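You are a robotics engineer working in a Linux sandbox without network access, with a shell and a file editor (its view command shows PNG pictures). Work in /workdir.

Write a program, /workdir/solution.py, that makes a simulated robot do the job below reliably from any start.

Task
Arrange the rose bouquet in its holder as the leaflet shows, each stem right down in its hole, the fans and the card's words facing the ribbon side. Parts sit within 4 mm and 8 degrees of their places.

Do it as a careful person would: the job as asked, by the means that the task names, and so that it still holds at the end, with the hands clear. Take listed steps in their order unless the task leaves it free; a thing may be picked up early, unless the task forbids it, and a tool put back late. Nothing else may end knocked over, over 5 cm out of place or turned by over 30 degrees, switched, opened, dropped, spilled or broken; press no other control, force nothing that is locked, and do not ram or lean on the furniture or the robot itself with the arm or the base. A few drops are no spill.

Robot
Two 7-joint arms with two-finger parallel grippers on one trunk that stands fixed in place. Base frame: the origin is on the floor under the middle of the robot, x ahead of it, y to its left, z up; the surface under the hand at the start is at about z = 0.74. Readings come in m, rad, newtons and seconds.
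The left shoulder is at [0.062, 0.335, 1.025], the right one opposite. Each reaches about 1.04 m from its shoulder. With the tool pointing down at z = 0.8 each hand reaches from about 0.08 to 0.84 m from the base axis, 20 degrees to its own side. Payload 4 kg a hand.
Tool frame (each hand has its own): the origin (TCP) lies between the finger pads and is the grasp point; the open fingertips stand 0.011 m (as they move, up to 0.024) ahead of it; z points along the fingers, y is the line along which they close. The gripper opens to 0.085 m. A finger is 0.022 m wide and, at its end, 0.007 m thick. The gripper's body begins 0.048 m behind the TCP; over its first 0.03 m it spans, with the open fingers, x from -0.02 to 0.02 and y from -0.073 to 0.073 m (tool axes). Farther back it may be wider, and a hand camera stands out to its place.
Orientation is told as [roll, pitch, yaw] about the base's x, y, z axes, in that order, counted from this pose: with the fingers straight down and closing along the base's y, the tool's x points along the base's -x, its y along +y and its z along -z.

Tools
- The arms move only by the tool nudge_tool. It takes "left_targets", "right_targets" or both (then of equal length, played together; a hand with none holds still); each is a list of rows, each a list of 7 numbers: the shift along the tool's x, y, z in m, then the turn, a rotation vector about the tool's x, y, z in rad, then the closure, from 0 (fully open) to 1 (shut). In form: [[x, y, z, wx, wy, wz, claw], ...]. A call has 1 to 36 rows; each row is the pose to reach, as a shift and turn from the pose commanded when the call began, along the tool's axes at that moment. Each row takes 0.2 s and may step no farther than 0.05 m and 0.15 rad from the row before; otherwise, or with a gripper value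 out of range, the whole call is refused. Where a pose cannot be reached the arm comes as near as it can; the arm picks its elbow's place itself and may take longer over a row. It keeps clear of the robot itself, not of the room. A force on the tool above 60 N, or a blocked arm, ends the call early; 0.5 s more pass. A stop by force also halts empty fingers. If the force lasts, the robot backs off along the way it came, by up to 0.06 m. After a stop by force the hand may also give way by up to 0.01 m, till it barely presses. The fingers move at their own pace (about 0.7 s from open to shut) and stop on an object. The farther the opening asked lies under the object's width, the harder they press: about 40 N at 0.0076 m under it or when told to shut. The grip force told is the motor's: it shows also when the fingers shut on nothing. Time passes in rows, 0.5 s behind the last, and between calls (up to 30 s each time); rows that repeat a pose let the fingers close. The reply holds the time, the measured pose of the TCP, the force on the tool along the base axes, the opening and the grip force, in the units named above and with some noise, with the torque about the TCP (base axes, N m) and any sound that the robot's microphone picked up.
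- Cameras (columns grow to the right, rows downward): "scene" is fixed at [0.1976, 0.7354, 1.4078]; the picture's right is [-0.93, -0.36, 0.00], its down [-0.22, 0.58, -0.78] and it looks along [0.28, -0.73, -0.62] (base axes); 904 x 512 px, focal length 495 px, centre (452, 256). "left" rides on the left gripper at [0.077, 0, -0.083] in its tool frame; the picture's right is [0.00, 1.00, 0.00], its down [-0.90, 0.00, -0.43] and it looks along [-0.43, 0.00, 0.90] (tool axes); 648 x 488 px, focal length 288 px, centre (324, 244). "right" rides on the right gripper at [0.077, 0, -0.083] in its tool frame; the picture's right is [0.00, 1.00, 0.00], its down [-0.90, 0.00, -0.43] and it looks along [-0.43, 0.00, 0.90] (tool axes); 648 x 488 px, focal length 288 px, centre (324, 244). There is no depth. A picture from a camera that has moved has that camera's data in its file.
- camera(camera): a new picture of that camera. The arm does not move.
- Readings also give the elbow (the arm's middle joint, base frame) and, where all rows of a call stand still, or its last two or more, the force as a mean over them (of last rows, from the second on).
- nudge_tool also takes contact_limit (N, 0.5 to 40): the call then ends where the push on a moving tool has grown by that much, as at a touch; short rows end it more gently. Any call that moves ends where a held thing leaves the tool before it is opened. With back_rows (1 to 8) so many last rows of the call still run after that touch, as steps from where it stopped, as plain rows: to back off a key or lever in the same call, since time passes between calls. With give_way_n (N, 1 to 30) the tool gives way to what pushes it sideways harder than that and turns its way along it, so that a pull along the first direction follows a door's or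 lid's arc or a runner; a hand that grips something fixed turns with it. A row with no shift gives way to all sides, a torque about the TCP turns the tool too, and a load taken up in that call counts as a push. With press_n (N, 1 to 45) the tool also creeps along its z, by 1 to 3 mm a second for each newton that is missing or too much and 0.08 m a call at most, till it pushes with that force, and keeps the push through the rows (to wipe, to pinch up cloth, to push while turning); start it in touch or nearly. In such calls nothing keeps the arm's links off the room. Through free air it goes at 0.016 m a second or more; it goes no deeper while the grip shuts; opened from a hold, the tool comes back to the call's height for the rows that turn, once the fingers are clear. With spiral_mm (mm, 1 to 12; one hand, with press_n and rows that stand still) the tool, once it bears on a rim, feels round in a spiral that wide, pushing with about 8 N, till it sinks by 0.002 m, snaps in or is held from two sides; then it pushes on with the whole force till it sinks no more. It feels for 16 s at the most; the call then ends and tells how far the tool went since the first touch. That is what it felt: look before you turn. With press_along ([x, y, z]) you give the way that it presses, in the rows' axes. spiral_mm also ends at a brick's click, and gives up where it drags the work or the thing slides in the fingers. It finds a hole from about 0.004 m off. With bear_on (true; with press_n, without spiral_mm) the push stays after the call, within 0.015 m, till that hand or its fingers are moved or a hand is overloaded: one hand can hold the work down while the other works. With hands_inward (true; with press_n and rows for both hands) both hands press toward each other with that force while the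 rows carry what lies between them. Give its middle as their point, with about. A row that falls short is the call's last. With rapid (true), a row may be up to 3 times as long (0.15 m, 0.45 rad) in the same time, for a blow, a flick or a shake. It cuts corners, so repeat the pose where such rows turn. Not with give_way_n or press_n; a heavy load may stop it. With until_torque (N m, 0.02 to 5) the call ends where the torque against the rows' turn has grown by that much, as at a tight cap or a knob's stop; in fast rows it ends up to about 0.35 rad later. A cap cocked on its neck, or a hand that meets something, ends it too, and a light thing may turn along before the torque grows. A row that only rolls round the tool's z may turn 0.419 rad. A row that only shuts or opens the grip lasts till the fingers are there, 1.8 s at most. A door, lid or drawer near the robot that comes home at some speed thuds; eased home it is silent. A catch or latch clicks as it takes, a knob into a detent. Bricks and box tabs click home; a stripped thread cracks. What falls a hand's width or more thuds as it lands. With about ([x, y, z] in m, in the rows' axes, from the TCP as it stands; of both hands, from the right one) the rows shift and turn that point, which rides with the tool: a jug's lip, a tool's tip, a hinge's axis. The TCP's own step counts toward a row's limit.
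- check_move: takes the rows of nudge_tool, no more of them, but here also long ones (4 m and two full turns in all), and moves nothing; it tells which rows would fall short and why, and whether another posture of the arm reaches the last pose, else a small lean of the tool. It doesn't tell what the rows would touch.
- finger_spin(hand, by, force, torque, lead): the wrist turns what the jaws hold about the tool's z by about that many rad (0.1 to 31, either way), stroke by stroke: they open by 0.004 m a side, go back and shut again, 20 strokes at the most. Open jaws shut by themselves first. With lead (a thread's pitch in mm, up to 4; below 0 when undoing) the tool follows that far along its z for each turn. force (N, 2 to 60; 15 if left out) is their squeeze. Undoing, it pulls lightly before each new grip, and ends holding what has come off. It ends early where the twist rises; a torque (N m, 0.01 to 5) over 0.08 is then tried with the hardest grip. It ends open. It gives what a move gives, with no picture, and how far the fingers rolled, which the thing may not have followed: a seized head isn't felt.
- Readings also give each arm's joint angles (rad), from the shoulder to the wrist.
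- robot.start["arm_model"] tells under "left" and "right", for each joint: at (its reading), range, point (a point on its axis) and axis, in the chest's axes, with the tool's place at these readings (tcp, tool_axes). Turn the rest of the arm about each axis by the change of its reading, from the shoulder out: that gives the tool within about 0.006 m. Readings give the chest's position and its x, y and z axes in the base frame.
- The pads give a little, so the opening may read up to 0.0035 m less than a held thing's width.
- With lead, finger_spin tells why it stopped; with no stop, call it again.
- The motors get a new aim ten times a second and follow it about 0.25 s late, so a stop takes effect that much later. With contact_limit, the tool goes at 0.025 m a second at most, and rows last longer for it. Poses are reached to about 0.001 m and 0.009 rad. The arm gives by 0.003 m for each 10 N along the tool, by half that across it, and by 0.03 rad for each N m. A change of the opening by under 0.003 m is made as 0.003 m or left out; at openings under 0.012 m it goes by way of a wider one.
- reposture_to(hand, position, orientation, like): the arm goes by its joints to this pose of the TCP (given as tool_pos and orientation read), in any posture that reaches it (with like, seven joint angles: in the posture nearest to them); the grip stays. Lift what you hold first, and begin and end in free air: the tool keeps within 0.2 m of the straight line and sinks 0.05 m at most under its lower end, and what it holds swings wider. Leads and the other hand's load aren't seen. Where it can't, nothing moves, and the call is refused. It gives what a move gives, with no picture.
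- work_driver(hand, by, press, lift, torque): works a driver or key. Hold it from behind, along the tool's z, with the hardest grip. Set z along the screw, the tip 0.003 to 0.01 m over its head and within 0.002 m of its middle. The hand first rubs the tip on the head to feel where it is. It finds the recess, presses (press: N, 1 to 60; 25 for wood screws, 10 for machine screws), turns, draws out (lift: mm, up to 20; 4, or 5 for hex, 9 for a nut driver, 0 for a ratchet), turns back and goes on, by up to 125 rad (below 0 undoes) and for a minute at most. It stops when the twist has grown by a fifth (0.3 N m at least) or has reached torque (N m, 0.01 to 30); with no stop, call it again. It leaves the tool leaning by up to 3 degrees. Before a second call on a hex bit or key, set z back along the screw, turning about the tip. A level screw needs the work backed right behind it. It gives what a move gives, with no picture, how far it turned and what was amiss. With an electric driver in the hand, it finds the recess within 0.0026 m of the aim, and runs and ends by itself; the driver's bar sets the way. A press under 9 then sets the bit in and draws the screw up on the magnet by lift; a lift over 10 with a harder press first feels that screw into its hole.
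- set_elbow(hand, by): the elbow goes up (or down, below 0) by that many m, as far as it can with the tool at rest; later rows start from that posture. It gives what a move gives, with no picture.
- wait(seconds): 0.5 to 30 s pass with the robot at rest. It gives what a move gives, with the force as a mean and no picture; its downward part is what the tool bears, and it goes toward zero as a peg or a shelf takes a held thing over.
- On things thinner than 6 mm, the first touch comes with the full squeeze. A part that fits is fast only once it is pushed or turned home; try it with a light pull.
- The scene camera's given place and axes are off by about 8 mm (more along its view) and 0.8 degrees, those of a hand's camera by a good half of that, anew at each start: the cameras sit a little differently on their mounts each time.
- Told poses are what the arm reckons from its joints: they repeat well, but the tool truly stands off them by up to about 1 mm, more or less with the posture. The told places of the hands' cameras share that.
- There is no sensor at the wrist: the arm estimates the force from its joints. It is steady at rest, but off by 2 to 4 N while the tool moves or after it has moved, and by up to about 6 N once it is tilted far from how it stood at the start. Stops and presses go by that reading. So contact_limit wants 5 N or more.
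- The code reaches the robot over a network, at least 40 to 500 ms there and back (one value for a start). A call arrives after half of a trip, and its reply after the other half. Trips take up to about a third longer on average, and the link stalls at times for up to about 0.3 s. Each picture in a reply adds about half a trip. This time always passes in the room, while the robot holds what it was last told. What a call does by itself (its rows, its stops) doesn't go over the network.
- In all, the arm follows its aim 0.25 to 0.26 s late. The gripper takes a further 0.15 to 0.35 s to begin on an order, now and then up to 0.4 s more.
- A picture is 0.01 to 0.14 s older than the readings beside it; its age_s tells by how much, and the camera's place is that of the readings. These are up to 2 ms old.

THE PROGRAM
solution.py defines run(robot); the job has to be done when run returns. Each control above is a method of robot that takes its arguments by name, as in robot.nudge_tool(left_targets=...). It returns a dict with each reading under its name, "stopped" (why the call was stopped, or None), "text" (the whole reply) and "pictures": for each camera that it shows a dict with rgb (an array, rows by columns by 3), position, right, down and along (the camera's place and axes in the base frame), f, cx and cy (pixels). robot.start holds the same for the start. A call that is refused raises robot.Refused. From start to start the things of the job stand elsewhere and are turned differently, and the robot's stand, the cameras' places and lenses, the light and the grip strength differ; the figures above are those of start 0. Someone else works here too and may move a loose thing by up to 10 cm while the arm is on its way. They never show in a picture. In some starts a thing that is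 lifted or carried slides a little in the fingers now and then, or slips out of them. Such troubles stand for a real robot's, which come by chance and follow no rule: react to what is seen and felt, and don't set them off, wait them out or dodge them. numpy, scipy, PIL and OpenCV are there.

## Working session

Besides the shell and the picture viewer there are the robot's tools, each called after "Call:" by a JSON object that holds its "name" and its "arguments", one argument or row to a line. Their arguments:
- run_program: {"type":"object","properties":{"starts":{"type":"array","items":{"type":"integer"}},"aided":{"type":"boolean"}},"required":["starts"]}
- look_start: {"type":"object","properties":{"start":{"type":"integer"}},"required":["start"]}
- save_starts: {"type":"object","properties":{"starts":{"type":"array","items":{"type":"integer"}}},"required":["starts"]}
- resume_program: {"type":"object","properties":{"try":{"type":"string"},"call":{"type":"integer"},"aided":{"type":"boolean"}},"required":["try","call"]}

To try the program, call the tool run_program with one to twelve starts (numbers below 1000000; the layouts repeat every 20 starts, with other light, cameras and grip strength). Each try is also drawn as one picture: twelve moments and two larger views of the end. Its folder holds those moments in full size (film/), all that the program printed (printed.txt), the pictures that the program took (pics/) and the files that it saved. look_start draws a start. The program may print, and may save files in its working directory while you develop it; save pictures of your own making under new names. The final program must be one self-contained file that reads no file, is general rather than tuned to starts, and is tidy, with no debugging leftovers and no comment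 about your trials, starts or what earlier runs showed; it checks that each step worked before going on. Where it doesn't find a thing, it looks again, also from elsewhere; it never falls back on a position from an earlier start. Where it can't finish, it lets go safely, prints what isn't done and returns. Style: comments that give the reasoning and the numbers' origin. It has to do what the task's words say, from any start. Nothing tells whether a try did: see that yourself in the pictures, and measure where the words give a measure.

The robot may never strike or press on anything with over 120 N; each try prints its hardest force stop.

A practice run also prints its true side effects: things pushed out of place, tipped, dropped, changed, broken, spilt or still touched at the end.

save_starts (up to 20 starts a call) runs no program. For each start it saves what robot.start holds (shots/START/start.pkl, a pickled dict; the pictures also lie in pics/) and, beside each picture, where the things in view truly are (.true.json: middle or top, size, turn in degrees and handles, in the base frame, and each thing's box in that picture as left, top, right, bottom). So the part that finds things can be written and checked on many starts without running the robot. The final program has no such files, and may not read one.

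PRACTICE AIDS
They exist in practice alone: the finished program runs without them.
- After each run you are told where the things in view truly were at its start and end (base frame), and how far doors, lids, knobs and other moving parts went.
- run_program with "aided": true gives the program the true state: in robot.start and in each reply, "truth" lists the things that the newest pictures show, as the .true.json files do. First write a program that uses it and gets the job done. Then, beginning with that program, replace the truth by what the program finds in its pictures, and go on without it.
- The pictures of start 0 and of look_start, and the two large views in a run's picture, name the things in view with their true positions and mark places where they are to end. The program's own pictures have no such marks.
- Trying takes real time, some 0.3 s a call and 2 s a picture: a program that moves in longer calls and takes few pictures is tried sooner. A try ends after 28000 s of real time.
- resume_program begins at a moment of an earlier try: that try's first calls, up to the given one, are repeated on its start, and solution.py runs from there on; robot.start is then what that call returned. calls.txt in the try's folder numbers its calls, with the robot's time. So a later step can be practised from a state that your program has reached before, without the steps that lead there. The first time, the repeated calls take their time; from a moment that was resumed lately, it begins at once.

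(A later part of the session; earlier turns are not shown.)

```bash
cd /workdir && cat src/a_base.py src/b_view.py src/c_arm.py
```

```text
"""Arranges the rose bouquet in its holder as the leaflet shows."""
import collections
import functools
import itertools
from dataclasses import dataclass, replace

import cv2
import numpy as np
from scipy import ndimage
from scipy.optimize import least_squares
from scipy.spatial.transform import Rotation
from scipy.stats import siegelslopes


# ----------------------------------------------------------------------------------------------
# Geometry. Lengths are in m, angles in rad; a pose is a 4 x 4 matrix in the base frame.
# ----------------------------------------------------------------------------------------------

X, Y, Z = np.eye(3)
DEG = np.pi / 180


def length(v):
    return np.sqrt(np.einsum("...i,...i->...", v, v))


def unit(v):
    v = np.asarray(v, float)
    return v / np.maximum(length(v), 1e-12)[..., None]


def heading(azimuth, slope=0.0):
    """The direction at this azimuth that rises by this slope."""
    return np.array([np.cos(azimuth) * np.cos(slope), np.sin(azimuth) * np.cos(slope), np.sin(slope)])


def ring(radius, count):
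    return [radius * heading(2 * np.pi * n / count) for n in range(count)]


def sphere(count):
    """Directions spread evenly over all sides."""
    steps = np.arange(count) + 0.5
    return heading(steps * np.pi * (3 - np.sqrt(5)), np.arcsin(1 - 2 * steps / count)).T


def turn(vectors):
    """Rotation matrices from rotation vectors."""
    vectors = np.asarray(vectors, float)
    return Rotation.from_rotvec(vectors.reshape(-1, 3)).as_matrix().reshape(vectors.shape + (3,))


def turn_vector(matrices):
    return Rotation.from_matrix(matrices).as_rotvec()


def frame(z, x=None):
    """Axes (as columns) with this z, and with x as near to the given one as can be."""
    z = unit(z)
    if x is None or length(np.cross(z, x)) < 1e-6:
        x = np.eye(3)[np.argmin(np.abs(z))]
    y = unit(np.cross(z, x))
    return np.stack([np.cross(y, z), y, z], 1)


def pose(position=(0, 0, 0), axes=np.eye(3)):
    position, axes = np.asarray(position, float), np.asarray(axes, float)
    matrix = np.zeros(np.broadcast_shapes(position.shape[:-1], axes.shape[:-2]) + (4, 4))
    matrix[..., :3, :3], matrix[..., :3, 3], matrix[..., 3, 3] = axes, position, 1
    return matrix


def spun(angle):
    """The pose that is turned by this angle about z."""
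    return pose(axes=turn(np.multiply.outer(angle, Z)))


def shifted(poses, shift):
    return pose(poses[..., :3, 3] + shift, poses[..., :3, :3])


def inverse(poses):
    return np.linalg.inv(poses)


def carry(poses, points):
    """Points given in the frame of each pose, seen from the base."""
    points = np.asarray(points, float)
    if points.ndim == 1:
        return poses[..., :3, :3] @ points + poses[..., :3, 3]
    return points @ np.swapaxes(poses[..., :3, :3], -1, -2) + poses[..., None, :3, 3]


def between(first, last, shares):
    """Poses on the straight way from one pose to another."""
    shares = np.asarray(shares, float)[:, None]
    twist = turn_vector(first[:3, :3].T @ last[:3, :3])
    return pose(first[:3, 3] + shares * (last[:3, 3] - first[:3, 3]), first[:3, :3] @ turn(shares * twist))


class Solid:
    """A box, or a cylinder about its z, that stands for a part of a thing or of the robot."""

    def __init__(self, place, half, is_round=False):
        self.place, self.half, self.is_round = place, np.asarray(half, float), is_round

    @staticmethod
    def box(x, y, z):
        low, high = np.sort(np.array([x, y, z], float), 1).T
        return Solid(pose((low + high) / 2), (high - low) / 2)

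    @staticmethod
    def rod(radius, start, end):
        start, end = (np.multiply(Z, p) if np.isscalar(p) else np.asarray(p, float) for p in (start, end))
        return Solid(pose((start + end) / 2, frame(end - start)), [radius, radius, length(end - start) / 2], True)

    def at(self, place):
        return Solid(place @ self.place, self.half, self.is_round)

    def grown(self, by):
        return Solid(self.place, np.maximum(self.half + by, 0.0005), self.is_round)

    def distance(self, points):
        """How far the points lie outside; below zero inside."""
        local = np.abs((points - self.place[:3, 3]) @ self.place[:3, :3])
        if self.is_round:
            out = np.stack([np.hypot(local[..., 0], local[..., 1]), local[..., 2]], -1) - self.half[1:]
        else:
            out = local - self.half
        return length(np.maximum(out, 0)) + np.minimum(out.max(-1), 0)

    def skin(self, spacing):
        """Points on the surface, about this far apart."""
        lines = [np.linspace(-1, 1, int(np.ceil(2 * h / spacing)) + 1) for h in self.half]
        grid = np.stack(np.meshgrid(*lines), -1).reshape(-1, 3)
        grid = grid[np.abs(grid).max(1) == 1]
        if self.is_round:
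            grid[:, :2] = unit(grid[:, :2]) * np.abs(grid[:, :2]).max(1, keepdims=True)
        return carry(self.place, grid * self.half)

    def hides(self, eye, points):
        """Whether the solid, taken as a box, lies on the sight line from the eye to each point."""
        axes = self.place[:3, :3]
        start, way = (eye - self.place[:3, 3]) @ axes, (points - eye) @ axes + 1e-12
        half = self.half * ([0.85, 0.85, 1] if self.is_round else 1)
        a, b = (-half - start) / way, (half - start) / way
        enter, leave = np.minimum(a, b).max(-1), np.maximum(a, b).min(-1)
        return (enter < leave) & (enter < 1) & (leave > 0)


def clearance(points, solids, enough=0.05):
    """The least distance from each set of points (last but one axis) to the solids, up to `enough`."""
    least = np.full(points.shape[:-2], float(enough))
    low, high = points.min(-2), points.max(-2)
    middle, radius = (low + high) / 2, length(high - low) / 2
    for solid in solids:
        near = solid.distance(middle) - radius < least
        if near.any():
            least[near] = np.minimum(least[near], solid.distance(points[near]).min(-1))
    return least


# ----------------------------------------------------------------------------------------------
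# Pictures
# ----------------------------------------------------------------------------------------------

class View:
    """A picture of a hand's camera, with the means to get from its pixels to the room and back."""

    def __init__(self, picture, arm, robot_parts):
        self.rgb, self.arm, self.robot_parts = picture["rgb"], arm, robot_parts
        self.told = pose(picture["position"], frame(picture["along"], picture["right"]))
        self.focal = float(picture["f"])
        self.middle = np.array([picture["cx"], picture["cy"]]) - 0.5    # pixel centres are whole numbers

    @property
    def place(self):
        return self.told @ self.arm.mount

    @property
    def eye(self):
        return self.place[:3, 3]

    def project(self, points):
        place, middle = self.place.astype(points.dtype), self.middle.astype(points.dtype)
        local = (points - place[:3, 3]) @ place[:3, :3]
        return local[..., :2] * (self.focal / np.maximum(local[..., 2:], 1e-3)) + middle

    def shows(self, points):
        return (np.abs(self.project(points) - self.middle) < self.middle).all(-1)

    def sees(self, point, solids):
        return self.shows(point) and not any(solid.hides(self.eye, point) for solid in self.robot_parts + solids)

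    def rays(self, pixels):
        flat = (np.asarray(pixels, float) - self.middle) / self.focal
        return unit(np.concatenate([flat, np.ones_like(flat[..., :1])], -1) @ self.place[:3, :3].T)

    def on_level(self, pixels, height):
        rays = self.rays(pixels)
        return self.eye + rays * (height - self.eye[2]) / np.minimum(rays[..., 2:], -1e-3)


# Where the hand can show in its own picture, at any opening (column, row).
OWN_HAND = np.array([[0, 350], [130, 330], [180, 283], [470, 283], [520, 330], [648, 350], [648, 488], [0, 488]])


def landmarks(view):
    """Marked points of a picture: their sight lines in the camera's frame, and their descriptions.

    They are sought in the picture as it would look from straight above, where level surfaces look
    the same in all views.
    """
    size, spacing = 640, 0.0011
    middle = view.on_level(view.middle - [0, 90], 0.76)
    corner = middle - np.array([1, 1, 0]) * size * spacing / 2
    grid = np.dstack([*np.meshgrid(np.arange(size), np.arange(size)), np.zeros((size, size))])
    pixels = view.project(corner + grid * spacing).astype(np.float32)
    free = cv2.fillPoly(np.full(view.rgb.shape[:2], 255, np.uint8), [OWN_HAND], 0)
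    free = cv2.erode(cv2.remap(free, pixels, None, cv2.INTER_NEAREST), np.ones((11, 11)))
    grey = cv2.remap(cv2.cvtColor(view.rgb, cv2.COLOR_RGB2GRAY), pixels, None, cv2.INTER_CUBIC)
    grey = (np.sqrt(grey / 255) * 255).astype(np.uint8)      # brings out what lies in the shade
    sift = cv2.SIFT_create(1500, contrastThreshold=0.012, enable_precise_upscale=True)
    spots = {spot.pt: cv2.KeyPoint(*spot.pt, spot.size, 0, 0, spot.octave) for spot in sift.detect(grey, free)}
    spots, descriptions = sift.compute(grey, list(spots.values()))
    if len(spots) < 3:
        return np.zeros((0, 3)), np.zeros((0, 128), np.float32)
    points = corner + np.array([(*spot.pt, 0) for spot in spots]) * spacing
    local = carry(inverse(view.place), points)
    return local / local[:, 2:], np.sqrt(descriptions / np.maximum(descriptions.sum(1, keepdims=True), 1))


def calibrate(arm, views):
    """Finds how the camera sits on the hand, which is told only to within some mm and half a degree.

    The mount is the one that makes the two sight lines meet for each point that shows in two
    pictures. The pictures must differ in roll and in tilt.
    """
    marks, told, focal = [landmarks(view) for view in views], np.array([view.told for view in views]), views[0].focal
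    pairs = []
    for i, k in itertools.combinations(range(len(views)), 2):
        if min(len(marks[i][0]), len(marks[k][0])) < 3:
            continue
        a, b = marks[i][0] @ told[i, :3, :3].T, marks[k][0] @ told[k, :3, :3].T
        miss = unit(np.cross(told[i, :3, 3] - told[k, :3, 3], a)) @ b.T
        gaps = np.sqrt(np.maximum(2 - 2 * marks[i][1] @ marks[k][1].T, 0))
        gaps[np.abs(miss) * focal > 15] = 2                  # the mount's error can't be more than that
        best, second = np.partition(gaps, 1, 1)[:, :2].T
        pairs += [(i, k, marks[i][0][n], marks[k][0][np.argmin(gaps[n])])
                  for n in np.flatnonzero((best < 0.7 * second) & (best < 0.45))]
    if len(pairs) < 100:
        raise Setback(f"too few points to calibrate the {arm.side} camera")
    first, second, first_rays, second_rays = map(np.array, zip(*pairs))

    def misses(mount):
        places = told @ pose(mount[:3], turn(mount[3:]))
        a = np.einsum("nij,nj->ni", places[first, :3, :3], first_rays)
        b = np.einsum("nij,nj->ni", places[second, :3, :3], second_rays)
        base = places[first, :3, 3] - places[second, :3, 3]
        across_a, across_b = np.cross(base, a), np.cross(base, b)
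        pixels = focal * (a * across_b).sum(1) / np.hypot(length(across_a), length(across_b) + 1e-9)
        return np.r_[pixels, mount / 0.02]                   # the last terms hold what the pictures leave open

    mount = np.zeros(6)
    for pixels in (4, 1, 0.35):
        mount = least_squares(misses, mount, loss="cauchy", f_scale=pixels, x_scale=0.01).x
    arm.mount = pose(mount[:3], turn(mount[3:]))


# ----------------------------------------------------------------------------------------------
# The robot: its shape, its kinematics and its moves
# ----------------------------------------------------------------------------------------------

FULL_OPENING = 0.0853
TOOL_AT_REST = np.diag([-1.0, 1.0, -1.0])          # the tool's axes at roll = pitch = yaw = 0
CAMERA_PLACE = np.array([0.077, 0.0, -0.083])      # in the tool frame, as the manual gives it
ROW_SHIFT, ROW_TURN, MOST_ROWS = 0.048, 0.145, 36  # just under what nudge_tool allows
TOUCH = 6.0                                        # N: the force reading wanders by up to 4 N in a move


class Setback(Exception):
    """A step did not work; the job looks again and has another go."""


class Surprise(Setback):
    """Things are not as they were thought to be, and the whole table has to be looked at anew."""


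def fingertip(opening):
    """How far the fingertips stand ahead of the TCP: they swing forward as they close."""
    return np.interp(opening, [0.017, 0.051, 0.068, FULL_OPENING], [0.0245, 0.021, 0.017, 0.011])


FINGER_ENDS = np.array([[-0.011, 0, fingertip(0)], [0.011, 0, fingertip(0)]])     # the corners of the shut fingers


def finger_solids(opening):
    """Both fingers in the tool frame: a thin end, the thicker rest of the pad, and the knuckle."""
    tip, inner = fingertip(opening), opening / 2
    return [Solid.box((-wide, wide), (side * inner, side * (inner + thick)), (tip - back, tip - front))
            for side in (-1, 1)
            for wide, thick, front, back in ((0.011, 0.007, 0, 0.007), (0.011, 0.013, 0.007, 0.039),
                                             (0.018, 0.034, 0.039, 0.065))]


# The rest of the hand in the tool frame, measured in pictures that the other hand took of it.
HAND_SOLIDS = [
    Solid.box((-0.020, 0.020), (-0.074, 0.074), (-0.085, -0.046)),    # palm and finger links
    Solid.rod(0.040, -0.15, -0.075),                                   # motor housing
    Solid.box((-0.057, -0.03), (-0.018, 0.018), (-0.120, -0.081)),    # connector
    Solid.box((0.03, 0.100), (-0.022, 0.022), (-0.118, -0.080)),      # camera on its bracket
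    Solid.box((0.03, 0.082), (-0.046, 0.046), (-0.168, -0.138)),      # module on the wrist
    Solid.rod(0.048, -0.33, -0.15),                                    # wrist
]
HAND_SKINS = [solid.skin(0.02 if solid.half[2] > 0.05 else 0.013) for solid in HAND_SOLIDS]
LINK_RADIUS = 0.055
AMPLE_ROOM = 0.025                       # covers the corners that the arm cuts between rows
HIGH_POSTURE = [0.1, 0, 1.4, 0, 1.5]     # joints 2 to 6 with the hand drawn back, high over the table
JOINT_LEVERS = np.array([0.7, 0.7, 0.5, 0.6, 0.4, 0.4, 0.12])   # how far the hand moves per rad, at most


def finger_skins(opening):
    return [solid.skin(0.005 if solid.half[0] < 0.015 else 0.01) for solid in finger_solids(opening)]


class Arm:
    """One arm. `readings` is shared by both arms and always holds the newest reply."""

    def __init__(self, robot, side, readings):
        self.robot, self.side, self.readings = robot, side, readings
        model = robot.start["arm_model"][side]
        chest = pose(robot.start["chest position"], np.transpose(robot.start["chest axes"]))
        self.model_angles = np.array(model["at"])
        self.lowest, self.highest = np.transpose(model["range"])
        self.joint_points = carry(chest, model["point"])
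        self.joint_axes = unit(model["axis"] @ chest[:3, :3].T)
        self.model_tool = chest @ pose(model["tcp"], frame(model["tool_axes"][2], model["tool_axes"][0]))
        self.shoulder = self.joint_points[1]
        self.opening = self.width          # the opening that is asked of the fingers
        self.mount = np.eye(4)             # how the camera truly sits, against what is told
        self.cast = np.zeros(2, np.float32)   # and its colour cast
        self.load = None                   # the thing in the fingers
        self.grip = None                   # the way it was gripped
        self.hold = None                   # and its pose in the tool frame

    # ---- readings

    def read(self, name):
        return np.array(self.readings[f"{self.side}_{name}"], float)

    @property
    def tool(self):
        axes = Rotation.from_euler("xyz", self.read("orientation")).as_matrix() @ TOOL_AT_REST
        return pose(self.read("tool_pos"), axes)

    @property
    def angles(self):
        return self.read("joint angles")

    @property
    def width(self):
        return float(self.read("gripper_width"))

    # ---- kinematics

    def forward(self, angles):
        """Tool poses, joint points and joint axes for rows of joint angles."""
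        angles = np.atleast_2d(angles)
        turns = turn((angles - self.model_angles)[..., None] * self.joint_axes)
        axes, shift = np.tile(np.eye(3), (len(angles), 1, 1)), np.zeros((len(angles), 3))
        points, directions = np.empty((2, len(angles), 7, 3))
        for i in range(7):
            points[:, i], directions[:, i] = axes @ self.joint_points[i] + shift, axes @ self.joint_axes[i]
            axes = axes @ turns[:, i]
            shift = points[:, i] - axes @ self.joint_points[i]
        return pose(shift, axes) @ self.model_tool, points, directions

    def converge(self, goals, seeds, steps=24):
        """Joint angles near the seeds that reach the goals, and whether they do.

        The spare joint keeps the elbow up and the joints off their stops. The last joint is left
        free and wrapped afterwards, since it can be wound either way round.
        """
        angles = np.array(np.broadcast_to(seeds, (len(goals), 7)))
        low, high = self.lowest + 0.1, self.highest - 0.1
        for step in range(steps + 1):
            tools, points, directions = self.forward(angles)
            twist = turn_vector(goals[:, :3, :3] @ tools[:, :3, :3].transpose(0, 2, 1))
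            error = np.hstack([goals[:, :3, 3] - tools[:, :3, 3], 0.3 * twist])
            if step == steps:
                break
            swing = np.cross(directions, tools[:, None, :3, 3] - points)
            rates = np.concatenate([swing, 0.3 * directions], 2)
            ease = 0.5 * (np.maximum(low + 0.3 - angles, 0) - np.maximum(angles - high + 0.3, 0))
            ease[:, 2], ease[:, 6] = -0.3 * angles[:, 2], 0
            ease *= step < steps - 6
            rest = error - np.einsum("nji,nj->ni", rates, ease)
            normal = rates.transpose(0, 2, 1) @ rates + 1e-4 * np.eye(6)
            change = (rates @ np.linalg.solve(normal, rest[..., None]))[..., 0] + ease
            angles += change * np.minimum(1, 0.5 / (np.abs(change).max(1, keepdims=True) + 1e-9))
            angles[:, :6] = np.clip(angles[:, :6], low[:6], high[:6])
        angles[:, 6] = (angles[:, 6] + np.pi) % (2 * np.pi) - np.pi
        # An elbow that is all but straight leaves no reach in hand for corrections.
        sound = (np.abs(angles[:, [2, 4, 6]]) < [0.8, 2.1, 2.8]).all(1) & (angles[:, 3] > 0.4)
        return angles, sound & (length(error) < 0.001)

    def solve(self, goals):
        """The handiest elbow-up posture for each tool pose, and whether there is one."""
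        wrists = np.array([[0, 1.3], [1.3, 1.3], [-1.3, 1.3], [0, -0.8]])
        seeds = np.tile([0, 0.6, 0, 1.4, 0, 0, 0], (len(goals), len(wrists), 1))
        seeds[..., 4:6] = wrists
        way = carry(goals, -0.31 * Z) - self.shoulder
        seeds[..., 0] = np.sign(self.joint_axes[0, 2]) * np.arctan2(way[:, 1], way[:, 0])[:, None]
        angles, reached = self.converge(np.repeat(goals, len(wrists), 0), seeds.reshape(-1, 7))
        angles, reached = angles.reshape(seeds.shape), reached.reshape(seeds.shape[:2])
        best = np.argmin(np.abs(angles[..., 4]) + 1.5 * (angles[..., 5] < 0) + 100 * ~reached, 1)
        rows = np.arange(len(goals))
        return angles[rows, best], reached[rows, best]

    def link_points(self, angles):
        """Points along the middle of the upper arm's outer half and of the forearm."""
        points = self.forward(angles)[1]
        shares = np.linspace(0, 1, 7)[:, None]
        return np.concatenate([points[:, i, None] + shares * (points[:, k, None] - points[:, i, None])
                               for i, k in ((2, 3), (3, 5))], 1)

    def skin(self):
        """Points on the hand and on what it holds, in the tool frame."""
        load = [solid.skin(0.01) for solid in self.load.solids(self.hold)] if self.load else []
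        return np.vstack(HAND_SKINS + finger_skins(self.width) + load)

    def room(self, angles, solids):
        """The clearance between the solids and the arm with its load, for rows of joint angles."""
        hand = clearance(carry(self.forward(angles)[0], self.skin()), solids)
        return np.minimum(hand, clearance(self.link_points(angles), solids, 0.05 + LINK_RADIUS) - LINK_RADIUS)

    def raised(self, angles):
        """This posture and some above it: with the tool lifted straight, or with the arm leaned back."""
        tool = self.forward(angles)[0][0]
        ways = unit([Z, Z - tool[:3, 2], Z + 0.7 * unit(self.shoulder + 0.42 * X - tool[:3, 3])])
        lifted, reached = self.converge(shifted(tool, np.vstack([size * ways for size in (0.06, 0.13, 0.22)])), angles, 12)
        leaned = [angles + size * np.array([0, -1, 0, share, 0, 1 - share, 0]) for size, share in ((0.25, 0), (0.5, 0.5), (0.8, 0.6))]
        return np.vstack([angles, lifted[reached], np.clip(leaned, self.lowest + 0.1, self.highest - 0.1)])

    def escape(self, angles, solids):
        """Postures that lead from this one out of a tight spot, each a step toward more room and rather up than down."""
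        way, steps = [angles], 0.012 * sphere(30)
        while len(way) < 14 and self.room(way[-1][None], solids)[0] < AMPLE_ROOM:
            onward, reached = self.converge(shifted(self.forward(way[-1])[0], steps), way[-1], 5)
            if not reached.any():
                break
            way.append(onward[reached][np.argmax(self.room(onward[reached], solids) + 0.15 * steps[reached, 2])])
        return np.array(way)

    def route(self, goal, solids):
        """Postures that lead to the goal clear of the solids, or None.

        The way may go by a raised posture at either end, and by high ones in between, where the wrist
        is free to turn. It keeps ample room where it can, and less toward an end that has less.
        """
        way_out, way_in = self.escape(self.angles, solids), self.escape(goal, solids)[::-1]
        ends = np.array([way_out[-1], way_in[0]])
        end_points, end_rooms = self.forward(ends)[0][:, :3, 3], self.room(ends, solids) - 0.003
        middles = [], [np.r_[ends[:, 0].mean(), HIGH_POSTURE, ends[:, 6].mean()]], [np.r_[0, HIGH_POSTURE[:3], end[4:]] for end in ends]

        @functools.cache
        def leg(first, last):
            way = np.linspace(first, last, int(np.abs(np.subtract(last, first) * JOINT_LEVERS).max() / 0.02) + 2)[1:]
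            needs = (end_rooms + 0.2 * length(self.forward(way)[0][:, None, :3, 3] - end_points)).min(1)
            margin = AMPLE_ROOM
            for k in range(min(4, len(way))):
                if margin > 0.006:
                    rooms = self.room(way[k::4], solids)
                    margin = rooms[rooms < needs[k::4]].min(initial=margin)
            return way, margin

        options = [np.array([ends[0], first, *middle, last, ends[1]])
                   for first, middle, last in itertools.product(self.raised(ends[0]), middles, self.raised(ends[1]))]
        best, best_margin = None, 0.006
        for corners in sorted(options, key=lambda corners: length(np.diff(corners, axis=0) * JOINT_LEVERS).sum()):
            legs = list(itertools.pairwise(map(tuple, corners)))
            if all(leg(*pair)[1] > best_margin + 0.002 for pair in [legs[0], legs[-1]] + legs[1:-1]):
                best = np.vstack([way_out] + [leg(*pair)[0] for pair in legs] + [way_in])
                best_margin = min(leg(*pair)[1] for pair in legs)
                if best_margin > 0.02:
                    break
        return best

    def solids(self):
        """The arm as it stands, for the other arm to keep clear of."""
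        tool, points = self.tool, self.forward(self.angles)[1][0]
        parts = [solid.at(tool) for solid in HAND_SOLIDS + finger_solids(self.width)]
        parts += [Solid.rod(LINK_RADIUS, points[i], points[k]) for i, k in ((1, 3), (3, 5))]
        parts += [Solid(pose(points[i]), [LINK_RADIUS] * 3, True) for i in (3, 5)]
        return parts + (self.load.solids(tool @ self.hold) if self.load else [])

    # ---- moves

    def call(self, name, **arguments):
        """Makes a call, keeps its readings and returns why it was stopped, if it was."""
        try:
            self.readings.update(getattr(self.robot, name)(**arguments))
        except self.robot.Refused as refusal:
            raise Setback(f"the {self.side} arm refused a move: {refusal}") from refusal
        return self.readings["stopped"]

    def rows(self, tools):
        steps = inverse(self.tool) @ tools
        claw = np.full(len(steps), np.clip(1 - self.opening / FULL_OPENING, 0, 1))
        return np.column_stack([steps[:, :3, 3], turn_vector(steps[:, :3, :3]), claw]).tolist()

    def nudge(self, tools, **options):
        return self.call("nudge_tool", **{f"{self.side}_targets": self.rows(tools)}, **options)

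    def glide(self, goal, stride=ROW_SHIFT, **options):
        """Moves the tool straight to a pose near by. Returns why it was stopped, if it was."""
        step = inverse(self.tool) @ goal
        count = max(length(step[:3, 3]) / stride, length(turn_vector(step[:3, :3])) / ROW_TURN)
        count = int(min(count + 1, MOST_ROWS - 1))
        return self.nudge(between(self.tool, goal, np.minimum(np.arange(1, count + 2) / count, 1)), **options)

    def set_opening(self, opening):
        """Foam that gives under the fingers may end the call early, as if it had left them."""
        self.opening = opening
        if self.nudge(np.array([self.tool] * 3)):
            self.nudge(np.array([self.tool] * 3))

    def holds_something(self):
        """Empty fingers shut to nothing, and without force while they are on their way. The reading is
        noisy by 0.5 mm, and the card only 2 mm thick."""
        for _ in range(4):
            if self.width > 0.0012 and self.read("grasp_force") > 5:
                return True
            self.call("wait", seconds=0.5)
        return False

    def keeps_to(self, way, solids):
        """Whether the arm will stay near each of these postures when it is told only their tool poses.
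        It then moves its joints as little as it can, which may take its elbow far from the plan."""
        own = [self.angles]
        for tool in self.forward(way)[0]:
            own.append(self.converge(tool[None], own[-1], 3)[0][0])
        own = np.array(own[1:])
        own_room, room = (clearance(self.link_points(angles), solids, LINK_RADIUS + AMPLE_ROOM) for angles in (own, way))
        return (np.abs(own - way)[:, :6].max(1) < 0.55) & (own_room > room - 0.01)

    def follow(self, postures, solids):
        """Takes the tool along the way that the joints would take it through these postures, and sets the
        elbow right where it strays."""
        tools = self.forward(postures)[0]
        steps = inverse(tools[:-1]) @ tools[1:]
        turns = length(turn_vector(steps[:, :3, :3]))
        effort = np.cumsum(np.r_[0, np.maximum(length(steps[:, :3, 3]) / ROW_SHIFT, turns / ROW_TURN) + 1e-9])
        marks = np.linspace(0, effort[-1], int(effort[-1] * 1.1) + 2)[1:]
        way = np.column_stack([np.interp(marks, effort, column) for column in postures.T])
        while len(way):
            tools, kept = self.forward(way[:MOST_ROWS - 1])[0], self.keeps_to(way[:MOST_ROWS - 1], solids)
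            # Rows are rotation vectors from the call's first pose. Far from it they step wider
            # than the tool turns, and a new call has to begin.
            rows = np.vstack([np.zeros(7), self.rows(tools)])
            fits = (length(np.diff(rows[:, 3:6], axis=0)) < 0.149) & (length(rows[1:, 3:6]) < 2.6)
            count = max(1, int(np.argmin(np.r_[fits & kept, False])))
            check = self.robot.check_move(**{f"{self.side}_targets": self.rows(tools[:count])})
            if check.get(f"{self.side} hand would fall short"):
                count = min(count, 6)      # by its joints the arm would cut the corners of a longer way
                stopped = self.reposture(way[count - 1])
            else:
                stopped = self.nudge(tools[list(range(count)) + [count - 1] * (count == len(way))])
                if not stopped and (not kept[:count + 1].all() or np.abs(self.angles - way[count - 1]).max() > 0.6):
                    stopped = self.reposture(way[count - 1])
            if stopped:
                raise Surprise(f"the {self.side} arm was stopped on its way: {stopped}")
            way = way[count:]

    def reposture(self, angles):
        goal = self.forward(angles)[0][0]
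        orientation = Rotation.from_matrix(goal[:3, :3] @ TOOL_AT_REST).as_euler("xyz")
        return self.call("reposture_to", hand=self.side, position=goal[:3, 3].tolist(),
                         orientation=orientation.tolist(), like=np.asarray(angles).tolist())
```

```bash
cd /workdir && python3 build.py && cp -r src tmp/src_b034 && cat src/d_things.py
```

```text
2609 lines


# ----------------------------------------------------------------------------------------------
# The things of the job. Their sizes were measured in close pictures from the hands' cameras.
# ----------------------------------------------------------------------------------------------

TABLE, BOARD = 0.740, 0.748          # the table's top, and that of the boards that the parts come on


def lattice(x, y, z):
    return np.stack(np.meshgrid(x, y, z, indexing="ij"), -1).reshape(-1, 3)


def sleeve(radius, low, high, rings, around=6):
    """Points that wind round the z axis."""
    angles = np.arange(rings * around) * (2 * np.pi / around + 0.1)
    return np.column_stack([radius * np.cos(angles), radius * np.sin(angles), np.linspace(low, high, len(angles))])


def outline(corners, spacing):
    """Points along the closed line through these corners."""
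    corners = np.asarray(corners, float)
    return np.vstack([np.linspace(a, b, int(length(b - a) / spacing) + 1, endpoint=False)
                      for a, b in zip(corners, np.roll(corners, -1, 0))])


@dataclass(eq=False)
class Grip:
    """A way to hold a part."""
    place: np.ndarray      # the tool's pose in the part's frame
    width: float           # the part's width there
    cost: float
    final: bool            # whether the part can be set into the holder with it

    @property
    def opening(self):
        """5 mm to spare on each side covers the error of a close look."""
        return np.clip(self.width + 0.010, 0.016, FULL_OPENING)

    @property
    def release(self):
        """Fingers that let go are centred on the part and need less room."""
        return np.clip(self.width + 0.006, 0.013, FULL_OPENING)


def grips(height, width, slants, reaches, final, flips=(0,), cost=0.0):
    """Grips across the part's y at a point of its z. The tool comes from above, slanted about that y
    by so many degrees, and the fingertips reach so far past the point; the first reach is the best."""
    found = []
    for slant, (rank, reach), flip in itertools.product(slants, enumerate(reaches), flips):
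        axes = turn(flip * Z) @ turn(slant * DEG * Y) @ TOOL_AT_REST
        place = pose(height * Z + axes[:, 2] * (reach - fingertip(width)), axes)
        found.append(Grip(place, width, cost + 0.4 * rank + final * abs(slant) / 50, final))
    return found


def stick_grips(height, slants):
    """For the card or a fan that has fallen. A corner of each pad goes down beside the stick at this height,
    as far past it as the ground allows. Only a hand that slants toward the top can stand it up."""
    found = []
    for slant in both_ways(*slants):
        rise, run = np.sin(abs(slant) * DEG), np.cos(slant * DEG)
        for rank, past in enumerate((0.007, 0.005, 0.003)):
            reach = (past - 0.011 * abs(run)) / rise
            found += grips(height + reach * run - 0.011 * rise * np.sign(run), STEM, [slant], [reach], False, (np.pi / 2, -np.pi / 2), 0.6 * rank)
    return found


def sheet_grips(heights, asides, width):
    """By the faces, from above, at each height with its slants. The first height is the best: the deeper the
    grip, the farther the sheet can slide before it is lost. Off its middle the fingers may get past a sprig."""
    return [replace(grip, place=shifted(grip.place, aside * X)) for rank, (height, slants) in enumerate(heights.items())
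            for aside in asides for grip in grips(height, width, both_ways(*slants), (0.011,), True, (0, np.pi), 0.8 * rank + 40 * abs(aside))]


def both_ways(*slants):
    return sorted({sign * slant for slant in slants for sign in (-1, 1)})


@dataclass(eq=False)
class Bed:
    """A way to put a part down on a spot of the table whose x points at the shoulder."""
    release: np.ndarray    # its pose when the fingers open
    rest: np.ndarray       # and when it has settled
    cost: float


@dataclass(eq=False)
class Mark:
    """Points of a thing that have a colour; with a weight below zero, points that don't have it."""
    colour: str
    weight: float
    points: np.ndarray
    flat: bool = False     # they lie on a sheet across the thing's y


@dataclass(eq=False)
class Kind:
    """A sort of thing, in its own frame."""
    name: str
    solids: list           # the room that it takes
    marks: list            # its looks
    colours: set           # all the colours that it may show
    middle: np.ndarray     # the point that a fit turns it about
    grips: list = ()
    turns: tuple = (0,)    # the turns about its z that leave it the same
    size: float = 0.0      # its length along z
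    bare: float = 0.0      # how much of that is bare stem
    beds: list = ()
    sure: float = 0.35     # the score that tells it from what only looks like it
    mouths: list = ()      # of a board: the holes in which a part can be stood


@dataclass(eq=False)
class Thing:
    kind: Kind
    place: np.ndarray
    score: float = 1.0     # how well the last pictures of it agreed, from -1 to 1
    standing: bool = False  # whether its stem is in a hole
    laid: int = 0          # how often the robot has put it aside

    @property
    def middle(self):
        return carry(self.place, self.kind.middle)

    @property
    def certain(self):
        return self.score > self.kind.sure

    @property
    def axis(self):
        return self.place[:3, 2]

    def solids(self, place=None):
        return [solid.at(self.place if place is None else place) for solid in self.kind.solids]


# Whatever has a stem has its origin at the stem's tip and its z along the stem. The card and the
# fans face along their -y.
ALL_ROUND = tuple(np.arange(24) * 15 * DEG)
STEM = 0.0047


def flower_beds(size, thickness, lying):
    """For a flower that lies with its axis so many degrees off the upright. The wrist comes at it best
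    if its head points 70 degrees beside the shoulder. Where the hand is in the way, one end is set
    down and the other falls."""
    def on_table(tilt):
        axes = turn(tilt * DEG * Y)
        lowest = min(-STEM / 2, 0.8 * size * axes[2, 2] - thickness / 2 * axes[0, 2], size * axes[2, 2] - thickness / 3)
        return pose([-size / 2, 0, -lowest], axes)

    return [Bed(spun(aside * DEG) @ on_table(lying + off), spun(aside * DEG) @ on_table(lying), abs(abs(aside) - 70) / 60 + abs(off) / 15)
            for aside in both_ways(20, 45, 70, 95) for off in (0, -20, -45, 20)]


def rose(colour):
    head = np.vstack([sleeve(radius, s, s, 1, 9) @ turn(100 * s * Z) for s, radius in
                      ((0.080, 0.011), (0.086, 0.0155), (0.093, 0.0175), (0.100, 0.018), (0.106, 0.0145), (0.094, 0.007))])
    return Kind(f"{colour} rose",
                [Solid.rod(0.0025, 0, 0.047), Solid.rod(0.015, 0.047, 0.076), Solid.rod(0.0205, 0.076, 0.108)],
                [Mark(colour, 1, head), Mark("green", 1, sleeve(0, 0.003, 0.05, 3)), Mark("green", 0.5, sleeve(0.006, 0.054, 0.070, 2)),
                 Mark("green", 0.3, sleeve(0, 0.002, 0.009, 1, 3)), Mark("green", -0.3, sleeve(0, -0.010, -0.003, 1, 3))],
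                {colour, "crimson", "green", "sage"}, 0.094 * Z, turns=ALL_ROUND, size=0.108, bare=0.045,
                beds=flower_beds(0.108, 0.041, 80),
                grips=grips(0.094, 0.041, both_ways(0, 15, 30, 40, 50, 60), (0.014, 0.009, 0.004), True)
                + grips(0.094, 0.041, both_ways(75, 90, 110, 130), (0.012, 0.007), False)
                + grips(0.094, 0.041, both_ways(80, 95), (0.002, -0.002), False, cost=3)     # between the rack's rails
                + grips(0.030, STEM, both_ways(90, 103), (0.006, 0.004), False, cost=0.5)
                + grips(0.022, STEM, both_ways(60, 77, 120, 135, 150), (0.005, 0.001), False, cost=0.5))


RED, PINK, WHITE = ROSES = rose("red"), rose("pink"), rose("white")

EUCALYPTUS = Kind("eucalyptus sprig", [Solid.rod(0.0025, 0, 0.064), Solid.rod(0.015, 0.064, 0.158)],
                  [Mark("green", 1, sleeve(0, 0.04, 0.153, 6)), Mark("green", 0.5, sleeve(0, 0.003, 0.04, 2)),
                   Mark("sage", 1, sleeve(0.005, 0.066, 0.154, 8)), Mark("green", -0.3, sleeve(0.011, 0.005, 0.055, 3)),
                   Mark("green", -0.2, np.outer([-0.010, -0.007, -0.004, 0.163, 0.166, 0.169], Z))],
                  {"green", "sage"}, 0.110 * Z, turns=ALL_ROUND, size=0.158, bare=0.064,
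                  beds=flower_beds(0.158, 0.030, 92),
                  # Its round leaves hold well only in pads that run along them, so it is rather taken by the stem.
                  grips=grips(0.136, 0.029, [0], (0.011,), True)
                  + grips(0.045, STEM, both_ways(62, 70, 78), (0.006,), True, cost=-0.4)
                  + grips(0.035, STEM, both_ways(45, 53), (0.005,), True, cost=0.5)
                  + grips(0.136, 0.031, both_ways(15), (0.011,), True, cost=1)
                  + grips(0.136, 0.033, both_ways(30, 45, 60), (0.011,), True, cost=6)
                  + [grip for height in (0.02, 0.045) for grip in grips(height, STEM, both_ways(65, 90, 115), (0.006, 0.003), False, cost=0.3)]
                  + [grip for height in (0.085, 0.11, 0.13) for grip in grips(height, 0.034, both_ways(65, 90, 115), (0.012, 0.008), False, cost=2.5)])

# The card and the fans can be laid flat only when they are held by the stick, past which the fingers
# reach. Else, as a last resort, they are let go with their tips on the table.
SHEET_BEDS = [Bed(shifted(place, 0.005 * Z), place, abs(abs(aside) - 60) / 60) for aside in both_ways(0, 30, 60, 90) for face in (-90, 90)
              for place in [spun(aside * DEG) @ pose([-0.085, 0, 0.003], turn(90 * DEG * Y)) @ spun(face * DEG)]]
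SHEET_BEDS += [Bed(spun(aside), spun(aside), 8) for aside in np.arange(4) * np.pi / 2]

# The card is blank between its words and the line that frames them.
CARD_MARGIN = [[x, 0, z] for x, z in ((-0.0225, 0.1255), (0.0225, 0.1255), (0.0225, 0.1545), (-0.0225, 0.1545))]
CARD = Kind("card", [Solid.rod(0.0025, 0, 0.12), Solid.box((-0.028, 0.028), (-0.002, 0.002), (0.12, 0.16))],
            [Mark("white", 1, outline(CARD_MARGIN, 0.005), True), Mark("gold", 0.5, sleeve(0, 0.025, 0.115, 3)),
             Mark("gold", -0.5, lattice([-0.007, 0.007], 0, np.linspace(0.025, 0.11, 9)))],
            {"white", "gold", "pink", "crimson"}, 0.14 * Z, size=0.160, bare=0.12, beds=SHEET_BEDS,
            grips=sheet_grips({0.138: (0, 15, 30, 45), 0.147: (0, 15, 30, 45, 60)}, [0], 0.002)
            + stick_grips(0.05, (50, 60, 68, 85, 110)) + stick_grips(0.1, (50, 68, 85, 110, 130)))


def fan_points(radii, angles, out=0.0):
    """Points on the fan's leaf, which spreads from 45 mm up its stick; each is shifted so far outward."""
    radii, angles = (grid.ravel() for grid in np.meshgrid(radii, np.multiply(angles, DEG)))
    return np.column_stack([radii * np.sin(angles) + out * np.sign(angles), 0 * radii, 0.045 + radii * np.cos(angles)])


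# Its pale stick is hard to tell from the table, so the edges of the leaf have to show where that is.
FAN = Kind("fan", [Solid.rod(0.0025, 0, 0.05)] + [Solid.box((-half, half), (-0.004, 0.004), z) for half, z in
                                                  ((0.018, (0.045, 0.085)), (0.038, (0.085, 0.13)), (0.062, (0.13, 0.195)))],
           [Mark("crimson", 1, fan_points(np.linspace(0.015, 0.13, 8), [-20, -10, 0, 10, 20]), True),
            Mark("gold", 0.7, fan_points([0.145], np.linspace(-22, 22, 15)), True)]
           + [Mark("crimson", -0.7 * side, fan_points(np.linspace(0.003, 0.13, 10), [-24, 24], 0.002 * side), True) for side in (-1, 1)]
           + [Mark("crimson", 0.15 * side, sleeve(0, 0.045 + 0.002 * side, 0.045 + 0.008 * side, 1, 3)) for side in (-1, 1)],
           {"crimson", "gold", "red", "pink"}, 0.13 * Z, size=0.195, bare=0.045, sure=0.6, beds=SHEET_BEDS,
           grips=sheet_grips({0.149: (0, 15), 0.161: (0, 15, 30), 0.174: (0, 15, 30, 45)}, both_ways(0, 0.015), 0.004)
           + stick_grips(0.041, (50, 60, 68, 85)) + stick_grips(0.018, (110, 130)))
SHEETS = CARD, FAN


def strip(name, height):
    """A foam strip: its origin is in the middle of its top, its x along it.

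    To set it in, the fingers take only its top 14 mm, since the strip in the next bay is no more than
    20 mm lower. One that has toppled is taken by another face and stood on its end, where the
    fingers can get at its top.
    """
    middle, half = -height / 2 * Z, np.array([0.104, 0.022, height / 2])
    section = lattice(0, [-0.02, 0.02], [-0.002, 0.002 - height])
    edges = [np.linspace(-0.102 * X, 0.102 * X, 18) + corner for corner in section]
    edges += [outline(section[[0, 1, 3, 2]], 0.012) + end * X for end in (-0.102, 0.102)]
    found = []
    for quarter, slant, along in itertools.product(range(4), both_ways(0, 15, 30, 45, 60), both_ways(0, 0.02, 0.04, 0.06, 0.085)):
        if slant * along > 0 if abs(slant) >= 45 else quarter == 0:     # a hand that slants far leans outward
            face = pose(middle + along * X, turn(quarter * np.pi / 2 * X))
            depths = np.array([0.022] if quarter else [0.014, 0.011])
            reaches = (depths - 0.011 * np.sin(abs(slant) * DEG)) / np.cos(slant * DEG)
            for grip in grips(half[2 - quarter % 2], 2 * half[1 + quarter % 2], [slant], reaches, quarter == 0):
                cost = 15 * abs(along) if grip.final else 2 + 15 * abs(abs(along) - 0.06)
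                found.append(replace(grip, place=face @ grip.place, cost=grip.cost + cost))
    upright = [(spun(yaw * DEG) @ pose(height * Z), 0) for yaw in range(0, 180, 30)]
    on_end = [(spun(aside * DEG) @ pose(0.104 * Z - middle[2] * X, turn(90 * DEG * Y)), 1.5) for aside in both_ways(0, 35, 70, 105)]
    return Kind(name, [Solid(pose(middle), half)], [Mark("green", 1, np.vstack(edges))], {"green", "sage"}, 0 * Z,
                turns=(0, np.pi), size=height, sure=0.6, grips=found,
                beds=[Bed(place, place, cost) for place, cost in upright + on_end])


LOW, MEDIUM, TALL = STRIPS = strip("low strip", 0.044), strip("medium strip", 0.064), strip("tall strip", 0.084)
STRIP_HOLES = {LOW: [-0.052, 0, 0.052], MEDIUM: [-0.078, -0.026, 0.026, 0.078], TALL: [-0.090, -0.046, 0, 0.046, 0.090]}

# The holder's origin is on the table under its middle; the ribbon is on its -y side. Its sides
# slope up from the low front to the high back, behind which the fans' sockets stand.
HOLDER_FLOOR = 0.006
BAYS = {LOW: -0.057, MEDIUM: -0.008, TALL: 0.041}
STRIP_DEPTHS = {LOW: 0.037, MEDIUM: 0.050, TALL: 0.064}      # how far the rim rises beside each bay
SOCKETS = np.array([[-0.066, 0.075, 0.070], [0.066, 0.075, 0.070]])


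def holder_rim(out, down=0.0):
    """Points this far outside the inner edge of the holder's gold rim."""
    x, front, back = 0.1045 + out, -0.0792 - out, 0.0632 + out
    return outline([[-x, front, 0.0305], [x, front, 0.0305], [x, back, 0.0685], [-x, back, 0.0685]], 0.012) - down * Z


HOLDER = Kind("holder",
              [Solid.box((-0.1085, 0.1085), y, (0, top)) for y, top in (((-0.088, -0.079), 0.032), ((0.063, 0.068), 0.070))]
              + [Solid.box((side * 0.1045, side * 0.1085), y, (0, top)) for side in (-1, 1) for y, top in
                 (((-0.080, -0.033), 0.043), ((-0.033, 0.016), 0.056), ((0.016, 0.064), 0.069))]
              + [Solid.rod(0.008, socket * [1, 1, 0.3], socket) for socket in SOCKETS]
              + [Solid.box((-0.1085, 0.1085), (-0.08, 0.064), (0, HOLDER_FLOOR))],
              [Mark("crimson", 1, holder_rim(-0.0014)), Mark("crimson", -1, holder_rim(0.0014)), Mark("gold", 0.4, holder_rim(0.0018)),
               Mark("crimson", 0.4, holder_rim(-0.003, 0.012)), Mark("crimson", -0.3, holder_rim(0.008, -0.003)),
               Mark("gold", 0.1, np.vstack([sleeve(0.0055, 0, 0, 1) + socket for socket in SOCKETS]))],
              {"crimson", "gold", "red", "pink", "white"}, 0.04 * Z)


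def board(name, blocks, mouths, marks):
    """One of the two loose, dark boards that the parts come on. Its origin is on the table under its middle.
    A stem goes through one of its blocks and stands on the board itself."""
    top = BOARD - TABLE
    rims = [Mark("pine", np.sign(out), outline(lattice([-0.15 - out, 0.15 + out], [-0.12 - out, 0.12 + out], top)[[0, 1, 3, 2]], 0.03))
            for out in (-0.004, 0.007)]
    return Kind(name, blocks + [Solid.box((-0.15, 0.15), (-0.12, 0.12), (0, top))], marks + rims, set(), 0 * Z, mouths=mouths)


RAIL_X = np.array([-0.11625, -0.03875, 0.03875, 0.11625])
RACK = board("rack", [Solid.box((x - 0.012, x + 0.012), (-0.09, 0.09), (0, 0.030)) for x in RAIL_X], lattice(RAIL_X, [-0.078, 0, 0.078], 0.030),
             [Mark("pine", 1.5, lattice(np.add.outer(RAIL_X, [-0.009, 0.009]).ravel(), np.linspace(-0.087, 0.087, 9), 0.030)),
              Mark("pine", -1.5, lattice(np.linspace(-0.0775, 0.0775, 3), np.linspace(-0.1, 0.1, 7), 0.008)),
              Mark("pine", 0.5, lattice(RAIL_X, [-0.086, 0.086], 0.030)), Mark("pine", -0.5, lattice(RAIL_X, [-0.098, 0.098], 0.030))])

# The other board bears the foam strips, and a stand for each fan.
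STANDS = np.array([[0.0945, 0.054, 0.034], [0.1335, -0.0505, 0.034]])
TRAY = board("fans' stand", [Solid.box((x - 0.013, x + 0.013), (y - 0.013, y + 0.013), (0, top)) for x, y, top in STANDS], STANDS,
             [Mark("pine", 0.3, np.vstack([sleeve(0.008, 0, 0, 1) + mouth for mouth in STANDS]))])

# The leaflet's origin is in the middle of its lower edge; it leans back along its x by 30 degrees.
LEAFLET_FACE = pose(axes=turn(30 * DEG * Y))
LEAFLET = Kind("leaflet", [Solid.box((0, 0.004), (-0.212, 0.212), (0, 0.307)).at(LEAFLET_FACE),
                           Solid.box((0, 0.197), (-0.212, 0.212), (0, 0.004))],
               [Mark("wood", sign, carry(LEAFLET_FACE, points)) for sign, gap in ((-1, -0.004), (1, 0.005)) for points in
                (lattice(0, np.linspace(-0.2, 0.2, 20), 0) - gap * np.array([0.5, 0, 0.9]),
                 lattice(0, [-0.21 - gap, 0.21 + gap], np.linspace(0.005, 0.15, 10)))],
               {"white", "green", "sage", "red", "pink", "crimson", "gold"}, 0 * Z)
# Its lowest row of panels, against which parts may lean, is blank but for two pictures.
LEAFLET_PRINT = [Solid.box((0, 0.001), y, z).at(LEAFLET_FACE) for y, z in
                 (((-0.212, 0.212), (0.098, 0.307)), ((0.066, 0.139), (0.012, 0.092)), ((-0.149, -0.053), (0.012, 0.084)))]

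# The table's origin is its near right corner. Walls stand behind it and on its right; from a hand's
# height up they are taken as 30 mm nearer, for the sake of the arm's bulging joints. Its top is taken
# to go on beyond its free edges, so that no hand gets under it.
TABLE_DEPTH, TABLE_WIDTH = 0.825, 1.55
WALLS = [wall for nearer, up in ((0, -0.2), (0.03, 0.11)) for wall in
         (Solid.box((TABLE_DEPTH - nearer, 1.5), (-1, 2), (up, 2)), Solid.box((-1, 1.5), (-1, 0.01 + nearer), (up, 2)))]
TABLE_TOP = Kind("table", [Solid.box((-0.2, TABLE_DEPTH), (0, TABLE_WIDTH + 0.2), (-0.2, 0))] + WALLS,
                 [Mark("wood", np.sign(inside), points) for inside in (0.008, -0.008) for points in
                  (lattice(inside, np.linspace(0.05, 1.2, 20), 0), lattice(np.linspace(0.05, 0.6, 20), inside, 0))],
                 set(), 0.6 * Y)


# ----------------------------------------------------------------------------------------------
# The leaflet's arrangement
# ----------------------------------------------------------------------------------------------

@dataclass(eq=False)
class Slot:
    """The place of one part in the holder."""
    step: int
    name: str
    kind: Kind
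    mouth: np.ndarray      # in the holder's frame: a hole's mouth, or the middle of a strip's top
    depth: float = 0.0     # of the hole
    foam: "Slot" = None    # the slot of the strip that the hole is in
    part: Thing = None
    board: Thing = None    # for a hole that only stands a part up for a while: the board that it is in, whose frame then counts


FOAM_DEPTH, SOCKET_DEPTH = 0.036, 0.035      # as felt with a stem


def arrangement():
    """The slots in the leaflet's order. Within its step for the back row the roses come first: the
    hand could not reach down to them beside the taller sprigs."""
    tops = {kind: np.array([0, BAYS[kind], HOLDER_FLOOR + kind.size]) for kind in STRIPS}
    slots = [Slot(step, kind.name, kind, tops[kind]) for step, kind in enumerate(STRIPS)]
    rows = {LOW: ("front", [(3, PINK), (3, WHITE), (3, PINK)]),
            MEDIUM: ("middle", [(4, RED), (4, WHITE), (4, WHITE), (4, RED)]),
            TALL: ("back", [(6, EUCALYPTUS), (5, RED), (7, CARD), (5, RED), (6, EUCALYPTUS)])}
    for foam, (row, parts) in rows.items():
        for number, (x, (step, kind)) in enumerate(zip(STRIP_HOLES[foam], parts), 1):
            slots.append(Slot(step, f"{kind.name} in hole {number} of the {row} row", kind, tops[foam] + x * X,
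                              FOAM_DEPTH, slots[STRIPS.index(foam)]))
    slots += [Slot(8, f"fan in socket {number}", FAN, socket, SOCKET_DEPTH) for number, socket in enumerate(SOCKETS, 1)]
    return sorted(slots, key=lambda slot: slot.step)
```

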